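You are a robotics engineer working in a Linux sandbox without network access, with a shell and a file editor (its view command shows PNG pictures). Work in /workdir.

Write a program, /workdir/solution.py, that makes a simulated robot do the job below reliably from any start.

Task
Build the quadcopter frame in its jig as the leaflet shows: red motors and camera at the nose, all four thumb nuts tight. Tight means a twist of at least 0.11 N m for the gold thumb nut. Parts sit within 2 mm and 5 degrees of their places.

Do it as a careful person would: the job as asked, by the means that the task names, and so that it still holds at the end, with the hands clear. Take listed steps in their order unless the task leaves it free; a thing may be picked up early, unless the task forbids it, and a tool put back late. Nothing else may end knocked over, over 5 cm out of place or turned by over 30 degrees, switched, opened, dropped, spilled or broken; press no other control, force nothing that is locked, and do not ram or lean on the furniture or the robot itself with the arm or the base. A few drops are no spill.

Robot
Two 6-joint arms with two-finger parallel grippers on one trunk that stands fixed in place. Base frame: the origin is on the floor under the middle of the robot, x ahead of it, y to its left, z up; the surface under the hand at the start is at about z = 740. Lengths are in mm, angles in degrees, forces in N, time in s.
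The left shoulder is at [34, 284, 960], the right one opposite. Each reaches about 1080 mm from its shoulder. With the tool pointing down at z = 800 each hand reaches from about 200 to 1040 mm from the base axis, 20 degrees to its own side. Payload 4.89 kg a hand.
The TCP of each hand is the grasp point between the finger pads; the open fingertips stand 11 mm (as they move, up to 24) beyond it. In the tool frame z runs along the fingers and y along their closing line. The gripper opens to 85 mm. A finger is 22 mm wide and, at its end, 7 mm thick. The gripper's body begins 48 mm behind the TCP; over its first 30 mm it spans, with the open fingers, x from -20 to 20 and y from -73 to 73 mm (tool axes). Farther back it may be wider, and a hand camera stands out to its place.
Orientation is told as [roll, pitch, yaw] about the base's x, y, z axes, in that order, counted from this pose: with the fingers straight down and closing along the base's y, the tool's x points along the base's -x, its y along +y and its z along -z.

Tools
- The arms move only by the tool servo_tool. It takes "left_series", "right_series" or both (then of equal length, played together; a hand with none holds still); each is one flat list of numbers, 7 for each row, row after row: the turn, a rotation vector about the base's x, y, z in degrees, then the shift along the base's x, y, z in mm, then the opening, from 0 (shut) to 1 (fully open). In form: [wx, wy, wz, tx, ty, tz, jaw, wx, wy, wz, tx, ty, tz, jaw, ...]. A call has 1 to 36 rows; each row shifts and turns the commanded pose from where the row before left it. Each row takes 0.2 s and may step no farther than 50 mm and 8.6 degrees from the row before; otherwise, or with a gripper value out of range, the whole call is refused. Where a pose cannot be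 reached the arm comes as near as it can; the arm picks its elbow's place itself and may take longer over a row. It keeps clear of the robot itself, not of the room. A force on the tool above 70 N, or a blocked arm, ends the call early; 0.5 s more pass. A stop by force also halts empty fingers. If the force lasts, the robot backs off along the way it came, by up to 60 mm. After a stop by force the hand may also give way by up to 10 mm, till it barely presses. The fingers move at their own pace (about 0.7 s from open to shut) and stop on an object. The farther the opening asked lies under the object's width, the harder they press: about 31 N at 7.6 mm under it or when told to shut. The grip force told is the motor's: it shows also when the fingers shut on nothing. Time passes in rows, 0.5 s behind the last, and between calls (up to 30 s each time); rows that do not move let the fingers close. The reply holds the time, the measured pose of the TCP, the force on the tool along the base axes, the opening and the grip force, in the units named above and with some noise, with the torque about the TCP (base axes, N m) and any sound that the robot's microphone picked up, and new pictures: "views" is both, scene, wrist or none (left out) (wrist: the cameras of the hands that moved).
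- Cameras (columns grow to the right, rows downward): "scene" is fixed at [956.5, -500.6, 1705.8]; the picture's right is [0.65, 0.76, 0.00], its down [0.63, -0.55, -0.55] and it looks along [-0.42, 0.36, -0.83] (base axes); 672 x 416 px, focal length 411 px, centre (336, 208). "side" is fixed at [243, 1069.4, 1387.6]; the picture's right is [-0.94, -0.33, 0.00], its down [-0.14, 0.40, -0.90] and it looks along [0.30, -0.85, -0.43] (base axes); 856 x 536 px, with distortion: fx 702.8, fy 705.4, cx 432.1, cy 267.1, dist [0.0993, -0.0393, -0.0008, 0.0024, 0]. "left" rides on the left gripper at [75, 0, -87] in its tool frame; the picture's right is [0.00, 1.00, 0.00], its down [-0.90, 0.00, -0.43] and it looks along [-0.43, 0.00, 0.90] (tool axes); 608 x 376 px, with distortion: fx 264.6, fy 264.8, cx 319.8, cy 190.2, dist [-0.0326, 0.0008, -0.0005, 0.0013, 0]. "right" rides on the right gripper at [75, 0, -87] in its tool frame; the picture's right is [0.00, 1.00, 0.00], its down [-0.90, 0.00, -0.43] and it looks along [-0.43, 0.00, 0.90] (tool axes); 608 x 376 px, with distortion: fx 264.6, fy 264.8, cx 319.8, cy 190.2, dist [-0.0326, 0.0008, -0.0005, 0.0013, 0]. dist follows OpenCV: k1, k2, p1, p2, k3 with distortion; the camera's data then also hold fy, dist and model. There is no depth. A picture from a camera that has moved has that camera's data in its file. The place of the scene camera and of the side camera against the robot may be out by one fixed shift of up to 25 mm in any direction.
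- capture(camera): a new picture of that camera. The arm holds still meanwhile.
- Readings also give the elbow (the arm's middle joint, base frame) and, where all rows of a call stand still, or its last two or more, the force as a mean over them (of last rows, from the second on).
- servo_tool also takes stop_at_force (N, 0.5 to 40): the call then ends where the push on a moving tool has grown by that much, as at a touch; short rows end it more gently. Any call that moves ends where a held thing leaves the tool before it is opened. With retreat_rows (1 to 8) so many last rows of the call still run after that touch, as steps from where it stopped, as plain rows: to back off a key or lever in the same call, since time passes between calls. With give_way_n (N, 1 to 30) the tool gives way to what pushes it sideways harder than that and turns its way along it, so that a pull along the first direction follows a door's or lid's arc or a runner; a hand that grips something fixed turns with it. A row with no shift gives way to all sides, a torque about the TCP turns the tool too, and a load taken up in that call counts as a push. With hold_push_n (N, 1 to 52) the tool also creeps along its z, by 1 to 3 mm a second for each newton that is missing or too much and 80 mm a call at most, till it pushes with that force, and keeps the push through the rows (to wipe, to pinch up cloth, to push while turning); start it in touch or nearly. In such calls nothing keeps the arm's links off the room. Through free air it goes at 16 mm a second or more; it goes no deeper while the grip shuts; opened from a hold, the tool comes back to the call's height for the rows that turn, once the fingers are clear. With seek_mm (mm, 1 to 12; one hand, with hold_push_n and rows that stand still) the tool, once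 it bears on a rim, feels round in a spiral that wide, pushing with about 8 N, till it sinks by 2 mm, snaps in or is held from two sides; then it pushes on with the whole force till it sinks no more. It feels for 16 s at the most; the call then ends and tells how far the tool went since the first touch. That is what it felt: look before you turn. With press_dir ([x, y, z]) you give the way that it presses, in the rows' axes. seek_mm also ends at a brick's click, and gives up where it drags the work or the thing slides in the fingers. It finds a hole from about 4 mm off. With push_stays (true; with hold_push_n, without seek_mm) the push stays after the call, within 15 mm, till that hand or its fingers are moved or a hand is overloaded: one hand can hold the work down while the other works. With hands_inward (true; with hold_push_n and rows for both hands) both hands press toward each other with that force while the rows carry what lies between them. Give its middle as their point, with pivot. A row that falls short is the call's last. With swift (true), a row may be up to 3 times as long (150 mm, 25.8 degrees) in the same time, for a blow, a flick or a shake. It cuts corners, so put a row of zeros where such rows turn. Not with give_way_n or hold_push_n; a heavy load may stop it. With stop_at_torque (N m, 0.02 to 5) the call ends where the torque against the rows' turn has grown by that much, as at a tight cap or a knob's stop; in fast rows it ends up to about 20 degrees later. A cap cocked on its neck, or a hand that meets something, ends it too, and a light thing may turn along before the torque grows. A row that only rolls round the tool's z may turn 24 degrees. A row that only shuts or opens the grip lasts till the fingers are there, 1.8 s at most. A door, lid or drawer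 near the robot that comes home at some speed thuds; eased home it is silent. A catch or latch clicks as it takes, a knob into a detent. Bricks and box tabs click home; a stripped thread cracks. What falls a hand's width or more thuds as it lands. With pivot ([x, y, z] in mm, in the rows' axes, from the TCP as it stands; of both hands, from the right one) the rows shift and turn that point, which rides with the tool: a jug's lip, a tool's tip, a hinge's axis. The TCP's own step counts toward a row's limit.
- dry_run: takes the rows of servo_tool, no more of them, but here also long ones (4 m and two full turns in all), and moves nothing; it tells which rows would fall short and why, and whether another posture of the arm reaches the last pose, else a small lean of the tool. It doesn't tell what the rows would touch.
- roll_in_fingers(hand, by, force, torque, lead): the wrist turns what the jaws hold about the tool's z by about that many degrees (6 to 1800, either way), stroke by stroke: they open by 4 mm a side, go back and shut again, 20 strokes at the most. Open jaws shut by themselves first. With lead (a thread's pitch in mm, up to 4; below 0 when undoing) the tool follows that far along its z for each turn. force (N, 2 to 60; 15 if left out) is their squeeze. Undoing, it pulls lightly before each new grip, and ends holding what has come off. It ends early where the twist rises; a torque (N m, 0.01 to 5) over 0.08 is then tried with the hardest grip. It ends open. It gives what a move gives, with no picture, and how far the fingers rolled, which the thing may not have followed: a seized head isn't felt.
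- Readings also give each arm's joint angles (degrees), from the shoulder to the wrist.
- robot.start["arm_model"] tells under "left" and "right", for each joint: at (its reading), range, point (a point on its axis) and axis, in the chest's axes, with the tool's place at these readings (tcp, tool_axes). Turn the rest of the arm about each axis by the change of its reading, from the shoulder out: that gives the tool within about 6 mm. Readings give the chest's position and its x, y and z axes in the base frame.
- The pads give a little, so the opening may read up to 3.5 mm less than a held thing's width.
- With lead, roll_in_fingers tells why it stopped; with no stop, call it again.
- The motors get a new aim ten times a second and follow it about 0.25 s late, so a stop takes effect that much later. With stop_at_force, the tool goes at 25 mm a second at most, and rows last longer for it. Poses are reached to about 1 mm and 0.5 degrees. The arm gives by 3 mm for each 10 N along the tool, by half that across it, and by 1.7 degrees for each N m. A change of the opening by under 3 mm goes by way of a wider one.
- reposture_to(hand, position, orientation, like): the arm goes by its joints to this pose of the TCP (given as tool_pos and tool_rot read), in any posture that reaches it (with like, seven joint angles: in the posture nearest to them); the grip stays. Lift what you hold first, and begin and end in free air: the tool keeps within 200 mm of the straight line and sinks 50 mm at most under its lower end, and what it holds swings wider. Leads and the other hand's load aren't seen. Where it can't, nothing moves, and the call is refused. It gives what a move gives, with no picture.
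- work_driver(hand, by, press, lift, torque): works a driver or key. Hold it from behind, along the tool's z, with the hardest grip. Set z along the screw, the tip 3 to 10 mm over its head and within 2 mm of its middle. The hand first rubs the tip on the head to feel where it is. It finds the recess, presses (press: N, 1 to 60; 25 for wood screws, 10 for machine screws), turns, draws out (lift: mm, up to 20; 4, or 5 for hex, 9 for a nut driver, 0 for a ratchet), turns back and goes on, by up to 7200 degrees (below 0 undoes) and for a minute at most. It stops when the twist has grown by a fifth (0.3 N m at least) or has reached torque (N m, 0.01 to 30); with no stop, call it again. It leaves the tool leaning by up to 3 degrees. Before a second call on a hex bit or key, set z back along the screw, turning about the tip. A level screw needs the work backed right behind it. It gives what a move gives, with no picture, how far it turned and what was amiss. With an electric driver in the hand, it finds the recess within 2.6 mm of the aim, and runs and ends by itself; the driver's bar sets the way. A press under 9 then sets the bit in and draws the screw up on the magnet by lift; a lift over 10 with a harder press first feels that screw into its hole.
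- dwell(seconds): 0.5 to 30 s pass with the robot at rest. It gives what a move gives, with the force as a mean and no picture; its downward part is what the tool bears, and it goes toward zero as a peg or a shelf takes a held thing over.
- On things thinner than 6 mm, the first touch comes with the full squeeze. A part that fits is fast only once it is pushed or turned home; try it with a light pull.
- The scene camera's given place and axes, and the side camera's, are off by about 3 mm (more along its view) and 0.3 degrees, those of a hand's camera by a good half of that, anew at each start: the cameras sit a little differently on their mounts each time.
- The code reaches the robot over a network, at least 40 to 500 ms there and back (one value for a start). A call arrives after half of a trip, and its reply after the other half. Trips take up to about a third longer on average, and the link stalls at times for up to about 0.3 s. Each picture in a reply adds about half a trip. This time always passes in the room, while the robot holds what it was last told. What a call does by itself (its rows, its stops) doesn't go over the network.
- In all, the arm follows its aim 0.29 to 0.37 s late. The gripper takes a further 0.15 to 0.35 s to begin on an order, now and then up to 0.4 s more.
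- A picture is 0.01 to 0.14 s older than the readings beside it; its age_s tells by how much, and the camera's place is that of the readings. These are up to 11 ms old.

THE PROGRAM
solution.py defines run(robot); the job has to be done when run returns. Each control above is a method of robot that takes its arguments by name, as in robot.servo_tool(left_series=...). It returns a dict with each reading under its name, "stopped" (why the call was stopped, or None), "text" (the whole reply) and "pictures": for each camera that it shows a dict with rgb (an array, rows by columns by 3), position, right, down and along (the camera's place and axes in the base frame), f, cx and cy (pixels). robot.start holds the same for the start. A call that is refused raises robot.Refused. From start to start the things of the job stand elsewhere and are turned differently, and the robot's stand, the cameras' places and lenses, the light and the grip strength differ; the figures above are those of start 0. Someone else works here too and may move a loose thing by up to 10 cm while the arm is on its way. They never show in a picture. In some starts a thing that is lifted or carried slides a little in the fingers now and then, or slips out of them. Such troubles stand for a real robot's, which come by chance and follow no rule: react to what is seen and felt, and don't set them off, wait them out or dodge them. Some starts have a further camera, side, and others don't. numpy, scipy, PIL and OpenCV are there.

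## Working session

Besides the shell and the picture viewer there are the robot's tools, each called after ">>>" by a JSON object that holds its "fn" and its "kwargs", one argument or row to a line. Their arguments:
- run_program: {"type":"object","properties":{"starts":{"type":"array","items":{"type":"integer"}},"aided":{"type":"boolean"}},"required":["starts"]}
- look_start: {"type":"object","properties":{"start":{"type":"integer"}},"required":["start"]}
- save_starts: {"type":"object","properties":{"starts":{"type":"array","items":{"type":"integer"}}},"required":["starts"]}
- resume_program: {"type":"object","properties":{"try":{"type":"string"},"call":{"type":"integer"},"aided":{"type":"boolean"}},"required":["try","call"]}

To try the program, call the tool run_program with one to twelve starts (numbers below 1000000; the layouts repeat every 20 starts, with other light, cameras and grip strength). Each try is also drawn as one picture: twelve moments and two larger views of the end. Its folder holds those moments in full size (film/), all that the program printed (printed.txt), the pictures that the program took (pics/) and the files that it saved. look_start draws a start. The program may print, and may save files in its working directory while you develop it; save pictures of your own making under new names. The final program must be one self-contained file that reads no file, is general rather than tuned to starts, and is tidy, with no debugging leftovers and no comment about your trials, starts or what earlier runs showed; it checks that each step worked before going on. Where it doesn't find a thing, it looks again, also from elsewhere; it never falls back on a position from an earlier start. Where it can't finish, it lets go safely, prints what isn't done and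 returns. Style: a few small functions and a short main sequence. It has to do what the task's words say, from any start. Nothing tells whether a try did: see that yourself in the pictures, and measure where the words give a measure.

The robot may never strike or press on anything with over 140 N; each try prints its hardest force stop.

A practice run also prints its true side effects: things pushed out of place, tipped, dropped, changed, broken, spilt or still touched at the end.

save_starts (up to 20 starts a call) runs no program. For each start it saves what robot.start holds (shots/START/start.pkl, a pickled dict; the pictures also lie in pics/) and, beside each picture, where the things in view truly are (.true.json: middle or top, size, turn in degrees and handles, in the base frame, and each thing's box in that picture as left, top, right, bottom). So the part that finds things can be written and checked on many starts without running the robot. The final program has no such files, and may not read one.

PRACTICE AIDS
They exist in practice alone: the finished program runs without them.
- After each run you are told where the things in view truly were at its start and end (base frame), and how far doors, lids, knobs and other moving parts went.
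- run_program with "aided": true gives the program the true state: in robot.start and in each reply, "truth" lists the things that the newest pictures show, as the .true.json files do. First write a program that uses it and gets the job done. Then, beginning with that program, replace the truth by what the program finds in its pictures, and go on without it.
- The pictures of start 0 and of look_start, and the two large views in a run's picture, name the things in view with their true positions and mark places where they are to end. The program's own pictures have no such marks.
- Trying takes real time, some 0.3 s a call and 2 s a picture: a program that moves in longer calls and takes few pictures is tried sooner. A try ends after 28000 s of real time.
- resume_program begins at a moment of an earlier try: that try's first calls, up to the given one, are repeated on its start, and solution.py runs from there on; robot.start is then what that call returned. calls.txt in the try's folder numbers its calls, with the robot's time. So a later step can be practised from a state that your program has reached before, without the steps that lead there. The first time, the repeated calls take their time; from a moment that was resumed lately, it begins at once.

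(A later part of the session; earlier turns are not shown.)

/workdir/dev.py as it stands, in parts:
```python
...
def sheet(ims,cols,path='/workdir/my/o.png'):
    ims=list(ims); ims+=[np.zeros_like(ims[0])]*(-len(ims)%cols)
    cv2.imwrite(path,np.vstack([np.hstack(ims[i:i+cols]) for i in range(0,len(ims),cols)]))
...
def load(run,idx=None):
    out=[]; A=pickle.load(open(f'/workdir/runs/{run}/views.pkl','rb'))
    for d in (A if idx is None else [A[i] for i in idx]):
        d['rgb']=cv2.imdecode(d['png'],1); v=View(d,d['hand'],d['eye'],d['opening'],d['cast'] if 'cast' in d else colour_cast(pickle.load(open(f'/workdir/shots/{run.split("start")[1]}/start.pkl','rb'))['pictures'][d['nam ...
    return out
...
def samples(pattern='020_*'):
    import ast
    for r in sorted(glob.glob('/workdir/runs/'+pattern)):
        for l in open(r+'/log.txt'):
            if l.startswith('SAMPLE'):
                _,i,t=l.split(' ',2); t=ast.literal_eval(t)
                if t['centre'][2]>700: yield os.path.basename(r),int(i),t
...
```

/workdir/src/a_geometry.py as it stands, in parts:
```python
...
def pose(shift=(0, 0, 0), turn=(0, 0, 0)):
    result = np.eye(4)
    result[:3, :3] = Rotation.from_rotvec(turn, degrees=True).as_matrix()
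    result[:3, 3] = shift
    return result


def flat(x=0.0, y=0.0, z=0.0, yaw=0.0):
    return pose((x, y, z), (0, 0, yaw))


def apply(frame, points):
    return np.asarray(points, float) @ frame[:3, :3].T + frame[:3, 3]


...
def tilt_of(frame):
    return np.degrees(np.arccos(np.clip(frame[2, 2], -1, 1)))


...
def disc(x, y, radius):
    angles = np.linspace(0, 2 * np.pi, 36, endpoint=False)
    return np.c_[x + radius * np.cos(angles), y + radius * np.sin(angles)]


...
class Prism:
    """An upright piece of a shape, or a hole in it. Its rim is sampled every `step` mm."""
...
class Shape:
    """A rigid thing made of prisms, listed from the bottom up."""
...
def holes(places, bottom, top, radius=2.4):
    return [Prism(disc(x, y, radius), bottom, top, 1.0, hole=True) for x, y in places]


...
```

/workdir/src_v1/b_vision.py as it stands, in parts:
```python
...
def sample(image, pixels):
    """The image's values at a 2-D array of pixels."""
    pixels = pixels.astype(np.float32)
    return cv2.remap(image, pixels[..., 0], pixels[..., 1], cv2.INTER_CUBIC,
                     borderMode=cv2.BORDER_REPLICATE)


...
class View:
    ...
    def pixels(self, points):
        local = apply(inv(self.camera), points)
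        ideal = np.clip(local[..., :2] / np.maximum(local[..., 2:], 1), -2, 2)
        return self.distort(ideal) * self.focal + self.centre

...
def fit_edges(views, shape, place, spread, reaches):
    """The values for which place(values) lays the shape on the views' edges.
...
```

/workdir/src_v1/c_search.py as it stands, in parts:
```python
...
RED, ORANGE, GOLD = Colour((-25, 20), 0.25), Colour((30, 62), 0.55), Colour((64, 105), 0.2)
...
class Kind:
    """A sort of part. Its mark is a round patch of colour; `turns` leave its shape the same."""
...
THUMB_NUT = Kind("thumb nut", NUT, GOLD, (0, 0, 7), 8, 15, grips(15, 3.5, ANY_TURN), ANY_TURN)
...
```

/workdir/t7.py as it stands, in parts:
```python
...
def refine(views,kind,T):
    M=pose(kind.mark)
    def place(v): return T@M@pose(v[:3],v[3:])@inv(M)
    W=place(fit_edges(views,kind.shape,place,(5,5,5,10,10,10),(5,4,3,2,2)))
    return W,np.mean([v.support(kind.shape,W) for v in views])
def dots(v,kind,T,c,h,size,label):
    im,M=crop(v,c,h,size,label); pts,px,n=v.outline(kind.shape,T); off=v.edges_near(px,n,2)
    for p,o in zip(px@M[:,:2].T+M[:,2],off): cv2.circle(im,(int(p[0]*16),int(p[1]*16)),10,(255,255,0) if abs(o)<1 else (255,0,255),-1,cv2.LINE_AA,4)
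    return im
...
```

View /workdir/my/o.png

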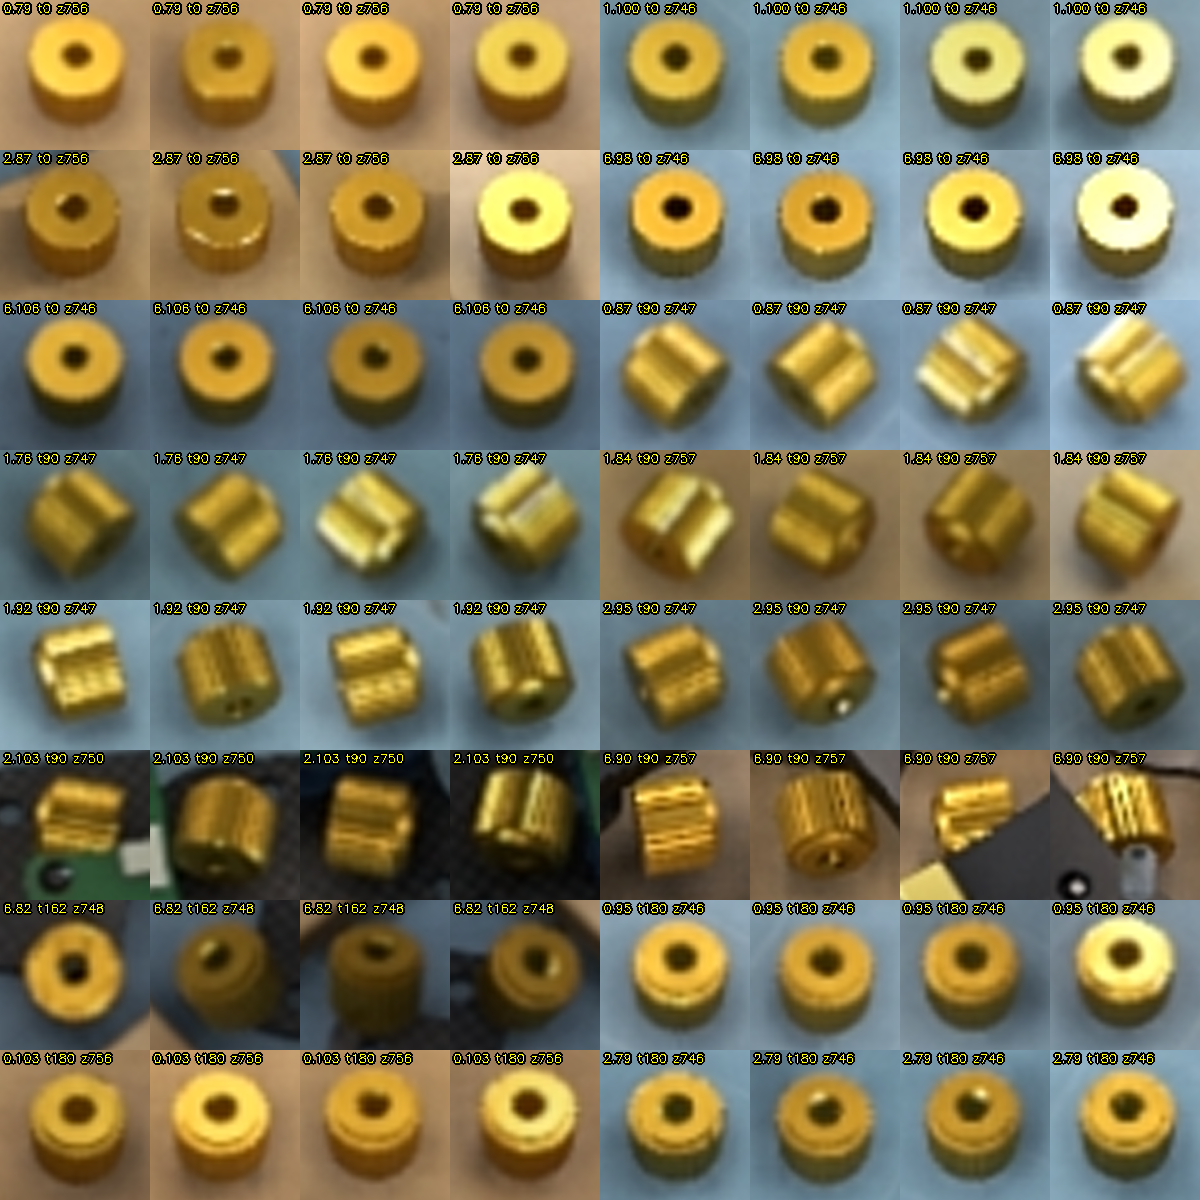

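```bash
cd /workdir && cp -r src src_v2 && cat > t11.py <<'E'
from dev import *
from t7 import refine,dots
import sys
def model(cr,ch,hb,ht,top=11.6,bot=0.2):
    return Shape(Prism(disc(0,0,cr),bot,ch,1.0),Prism(disc(0,0,7.25),ch,top,1.0),*holes([(0,0)],bot,5,hb),*holes([(0,0)],5,top,ht))
S=[(r,i,t,load(r,range(i+1,i+5))) for r,i,t in sorted(samples(),key=lambda s:s[2]['tilt']) if 'nut' in t['name']]
turns=[(0,0,0),(180,0,0)]+[(90*np.cos(a),90*np.sin(a),0) for a in np.radians(range(0,360,30))]
for args in [(5.8,2,2.7,2.2),(5.9,1.6,2.8,2.3,11.8,0)]:
  THUMB_NUT.shape=model(*args); THUMB_NUT.mark=(0,0,6); ims=[]; print(args)
  for r,i,t,V in S:
    F=sorted([refine(V,THUMB_NUT,pose(t['centre'],u)@flat(z=-6)) for u in turns],key=lambda f:-f[1])
    T=F[0][0]; opp=[f for f in F if f[0][:3,2]@T[:3,2]<-0.8][0]; oth=[f for f in F if abs(f[0][:3,2]@T[:3,2])<0.8][0]
    print(r[9:],i,t['tilt'],t['yaw'],f"best {F[0][1]:.2f} t{tilt_of(T):.0f} dir {np.degrees(np.arctan2(T[1,2],T[0,2])):.0f} opp {opp[1]:.2f} other {oth[1]:.2f}",apply(T,(0,0,6))-t['centre'])
    ims+=[dots(v,THUMB_NUT,T,t['centre'],12,150,f"{r[9:]}.{i}") for v in V]
sheet(ims[36:60],8)
E
python3 t11.py
```

```text
(5.8, 2, 2.7, 2.2)
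0 79 0 157.0 best 0.98 t1 dir -157 opp 0.72 other 0.62 [-0.33 -0.19 -0.25]
1 100 0 117.0 best 0.94 t1 dir -80 opp 0.73 other 0.63 [-0.01  0.   -0.33]
2 87 0 -161.0 best 0.94 t1 dir 163 opp 0.71 other 0.59 [ 0.39 -0.17 -0.43]
6 98 0 56.0 best 0.98 t1 dir 53 opp 0.72 other 0.60 [-0.2   0.15 -0.63]
6 106 0 148.0 best 0.95 t1 dir -163 opp 0.74 other 0.61 [ 0.13 -0.18 -0.36]
0 87 90 177.0 best 0.83 t90 dir 88 opp 0.82 other 0.74 [0.31 0.09 0.51]
1 76 90 1.0 best 0.80 t90 dir 93 opp 0.79 other 0.70 [-0.65 -0.25  0.36]
1 84 90 -68.0 best 0.81 t90 dir 21 opp 0.77 other 0.66 [-0.12 -0.08  0.24]
1 92 90 55.0 best 0.81 t90 dir 143 opp 0.74 other 0.69 [-0.26 -0.18  0.58]
2 95 90 77.0 best 0.85 t86 dir 166 opp 0.84 other 0.70 [ 1.18  0.02 -0.26]
2 103 90 32.0 best 0.67 t87 dir 123 opp 0.63 other 0.62 [-0.33  0.34 -0.13]
6 90 90 22.0 best 0.72 t90 dir -70 opp 0.63 other 0.58 [-0.34  0.16 -0.42]
6 82 162 169.0 best 0.90 t18 dir 42 opp 0.77 other 0.61 [-0.44 -0.51 -1.25]
0 95 180 87.0 best 0.98 t1 dir 142 opp 0.79 other 0.68 [-0.38  0.59 -1.38]
0 103 180 92.0 best 0.97 t1 dir 64 opp 0.78 other 0.66 [ 0.38  0.48 -1.52]
2 79 180 -90.0 best 0.98 t1 dir -178 opp 0.78 other 0.64 [ 0.07  0.34 -1.73]
(5.9, 1.6, 2.8, 2.3, 11.8, 0)
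0 79 0 157.0 best 1.00 t1 dir 169 opp 0.75 other 0.63 [-0.33 -0.18 -0.23]
1 100 0 117.0 best 0.96 t0 dir -19 opp 0.74 other 0.62 [-0.01  0.   -0.35]
2 87 0 -161.0 best 0.97 t1 dir 167 opp 0.72 other 0.61 [ 0.39 -0.23 -0.39]
6 98 0 56.0 best 0.98 t1 dir 104 opp 0.74 other 0.62 [-0.2   0.18 -0.52]
6 106 0 148.0 best 0.96 t1 dir -148 opp 0.75 other 0.61 [ 0.14 -0.16 -0.34]
0 87 90 177.0 best 0.85 t87 dir -95 opp 0.85 other 0.73 [0.43 0.93 0.44]
1 76 90 1.0 best 0.81 t86 dir -88 opp 0.81 other 0.71 [-0.58  0.72  0.33]
1 84 90 -68.0 best 0.82 t90 dir 23 opp 0.81 other 0.63 [-0.08 -0.03  0.45]
1 92 90 55.0 best 0.84 t91 dir 144 opp 0.80 other 0.67 [-0.32 -0.18  0.56]
2 95 90 77.0 best 0.86 t87 dir 167 opp 0.85 other 0.68 [1.1  0.   0.04]
2 103 90 32.0 best 0.72 t90 dir 123 opp 0.69 other 0.62 [-0.39  0.38 -0.34]
6 90 90 22.0 best 0.74 t91 dir -71 opp 0.63 other 0.59 [-0.28  0.27 -0.28]
6 82 162 169.0 best 0.91 t17 dir 44 opp 0.76 other 0.59 [-0.38 -0.48 -1.28]
0 95 180 87.0 best 0.98 t1 dir 138 opp 0.79 other 0.65 [-0.37  0.61 -1.37]
0 103 180 92.0 best 1.00 t1 dir 48 opp 0.79 other 0.68 [ 0.4   0.47 -1.54]
2 79 180 -90.0 best 0.97 t1 dir 175 opp 0.80 other 0.71 [ 0.06  0.3  -1.74]
```

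View /workdir/my/o.png

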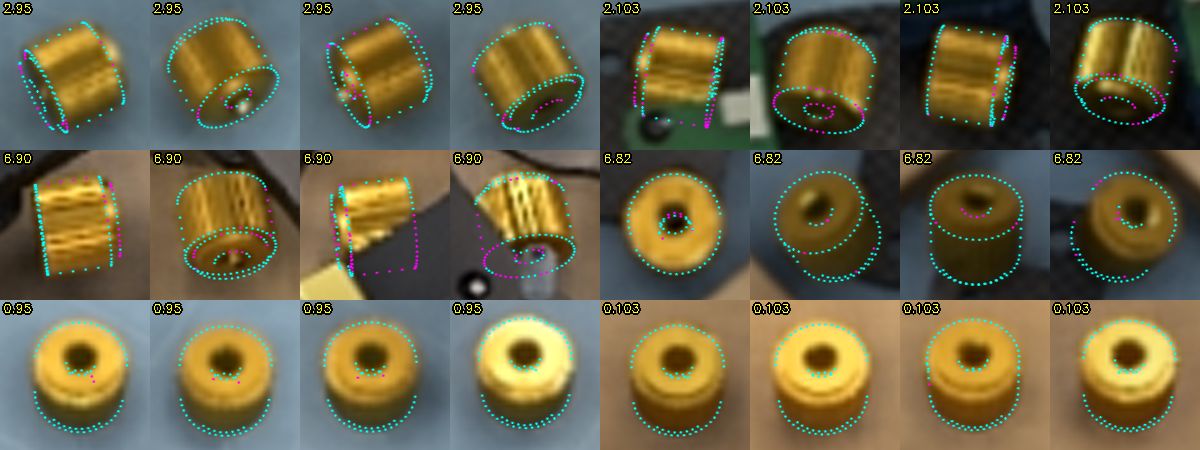

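```bash
cd /workdir && cat > t12.py <<'E'
from dev import *
from t7 import refine,dots
S=[(r,i,t,load(r,range(i+1,i+5))) for r,i,t in sorted(samples(),key=lambda s:s[2]['tilt']) if 'nut' in t['name'] and t['tilt']!=90]
R=np.arange(0.5,8,0.5); print(' '*12,R)
ims=[]
for r,i,t,V in S:
    T,s=refine(V,THUMB_NUT,pose(t['centre'])@flat(z=-6))
    P=np.array([np.c_[disc(0,0,x),np.full(36,11.6)] for x in R])
    B=np.array([sample(v.opponent,v.pixels(apply(T,P)))[...,0] for v in V]); B/=np.median(B[:,7:9],axis=(1,2))[:,None,None]
    b=np.median(B,axis=(0,2))
    print(r[9:],i,t['tilt'],f"{s:.2f} z{T[2,3]-t['centre'][2]+6:.2f}",(b*100).astype(int),'half r',np.interp((b[0]+1)/2,b[:8],R[:8]).round(2))
    if t['tilt']>170:
        k=Kind('',Shape(Prism(disc(0,0,5.9),0,1.6,1.0),Prism(disc(0,0,7.25),1.6,11.8,1.0),*holes([(0,0)],0,11.8,2.7)),GOLD,(0,0,6),8,15,[])
        U,s=refine(V,k,pose(t['centre'],(180,0,0))@flat(z=-6)); print('    flipped',s,apply(U,(0,0,6))-t['centre'])
        ims+=[dots(v,k,U,t['centre'],10,280,'') for v in V[:1]]
sheet(ims,3)
E
python3 t12.py
```

```text
             [0.5 1.  1.5 2.  2.5 3.  3.5 4.  4.5 5.  5.5 6.  6.5 7.  7.5]
0 79 0 0.98 z0.26 [ 28  34  45  61  79  91  97  99 100 100 100  99  96  88  83] half r 2.08
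1 100 0 1.00 z0.26 [ 22  27  39  56  76  90  98  99 100 100 100  98  93  83  73] half r 2.11
2 87 0 0.96 z0.12 [ 30  33  42  59  77  92  99 100  99  99 100 100  99  96  92] half r 2.16
6 98 0 1.00 z-0.01 [ 10  15  28  50  74  91  99 100  99 100 100 100  97  90  81] half r 2.1
6 106 0 1.00 z0.24 [ 22  29  42  59  77  90  97  99 100 100 101 100  95  86  78] half r 2.04
6 82 162 0.90 z-0.83 [ 32  36  45  59  76  90  97  99 100  98  96  93  91  83  72] half r 2.2
0 95 180 1.00 z-0.71 [ 22  26  33  46  65  84  94  99 100  99  99  98  96  89  79] half r 2.39
    flipped 0.8231573157315731 [-0.38  0.61  0.35]
0 103 180 0.95 z-1.00 [ 27  29  37  49  66  85  96 100  99  99  98  96  92  84  76] half r 2.41
    flipped 0.8317307692307692 [0.37 0.48 0.21]
2 79 180 0.97 z-1.08 [ 26  29  38  53  74  91  99 100  99  99  97  97  95  92  87] half r 2.23
    flipped 0.799026402640264 [-0.02  0.35  0.04]
```

View /workdir/my/o.png

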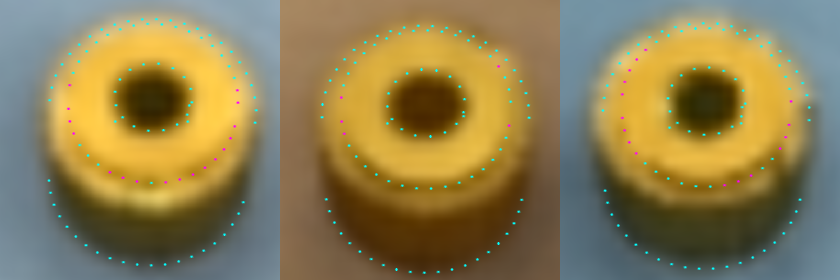

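```bash
cd /workdir && cat > t12.py <<'E'
from dev import *
from t7 import refine,dots
S=[(r,i,t,load(r,range(i+1,i+5))) for r,i,t in sorted(samples(),key=lambda s:s[2]['tilt']) if 'nut' in t['name'] and t['tilt']!=90]
M=Shape(*holes([(0,0)],11.6,11.6,2.3))
for r,i,t,V in S:
    T,s=refine(V,THUMB_NUT,pose(t['centre'])@flat(z=-6))
    print(r[9:],i,t['tilt'],fit_edges(V,M,lambda v:T@flat(z=v[0]),(3,),(3,2,2)))
E
python3 t12.py
```

```text
0 79 0 [-0.]
1 100 0 [0.04]
2 87 0 [-0.07]
6 98 0 [-0.03]
6 106 0 [-0.13]
6 82 162 [0.98]
0 95 180 [0.96]
0 103 180 [1.04]
2 79 180 [0.89]
```

```bash
cd /workdir && cat > t12.py <<'E'
from dev import *
from t7 import refine,dots
S=[(r,i,t,load(r,range(i+1,i+5))) for r,i,t in sorted(samples(),key=lambda s:s[2]['tilt']) if 'nut' in t['name']]
M=Shape(Prism(disc(0,0,7.25),1,11.6,np.inf),*holes([(0,0)],11.6,11.6,2.3))
turns=[(0,0,0)]+[(90*np.cos(a),90*np.sin(a),0) for a in np.radians(range(0,180,30))]
FLIP=pose((0,0,12.6),(180,0,0)); ims=[]
for r,i,t,V in S:
    T,s=max([refine(V,THUMB_NUT,pose(t['centre'],u)@flat(z=-6)) for u in turns],key=lambda f:f[1])
    m=[fit_edges(V,M,lambda v:U@flat(z=v[0]),(3,),(3,2,2))[0] for U in (T,T@FLIP)]
    U=T if m[0]<m[1] else T@FLIP
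    print(r[9:],i,t['tilt'],t['yaw'],f"{s:.2f} t{tilt_of(T):.0f}",np.array(m),f"dir {np.degrees(np.arctan2(U[1,2],U[0,2])):.0f}")
E
python3 t12.py
```

```text
0 79 0 157.0 0.98 t0 [-0.  0.] dir -142
1 100 0 117.0 1.00 t0 [0.04 0.  ] dir -152
2 87 0 -161.0 0.96 t1 [-0.07  0.  ] dir 175
6 98 0 56.0 1.00 t1 [-0.03  0.  ] dir 95
6 106 0 148.0 1.00 t1 [-0.13  0.  ] dir -129
0 87 90 177.0 0.88 t88 [ 0.27 -2.06] dir 88
1 76 90 1.0 0.86 t88 [-0.11 -2.23] dir 92
1 84 90 -68.0 0.81 t91 [-1.96 -0.11] dir 21
1 92 90 55.0 0.84 t88 [ 0.32 -0.18] dir 144
2 95 90 77.0 0.82 t91 [-1.99  0.09] dir -12
2 103 90 32.0 0.72 t87 [1.27 0.66] dir 122
6 90 90 22.0 0.74 t92 [-0.11  0.53] dir -71
6 82 162 169.0 0.90 t16 [ 0.98 -0.02] dir -134
0 95 180 87.0 1.00 t1 [0.96 0.  ] dir 9
0 103 180 92.0 0.95 t1 [1.04 0.  ] dir -114
2 79 180 -90.0 0.97 t1 [0.89 0.  ] dir -17
```

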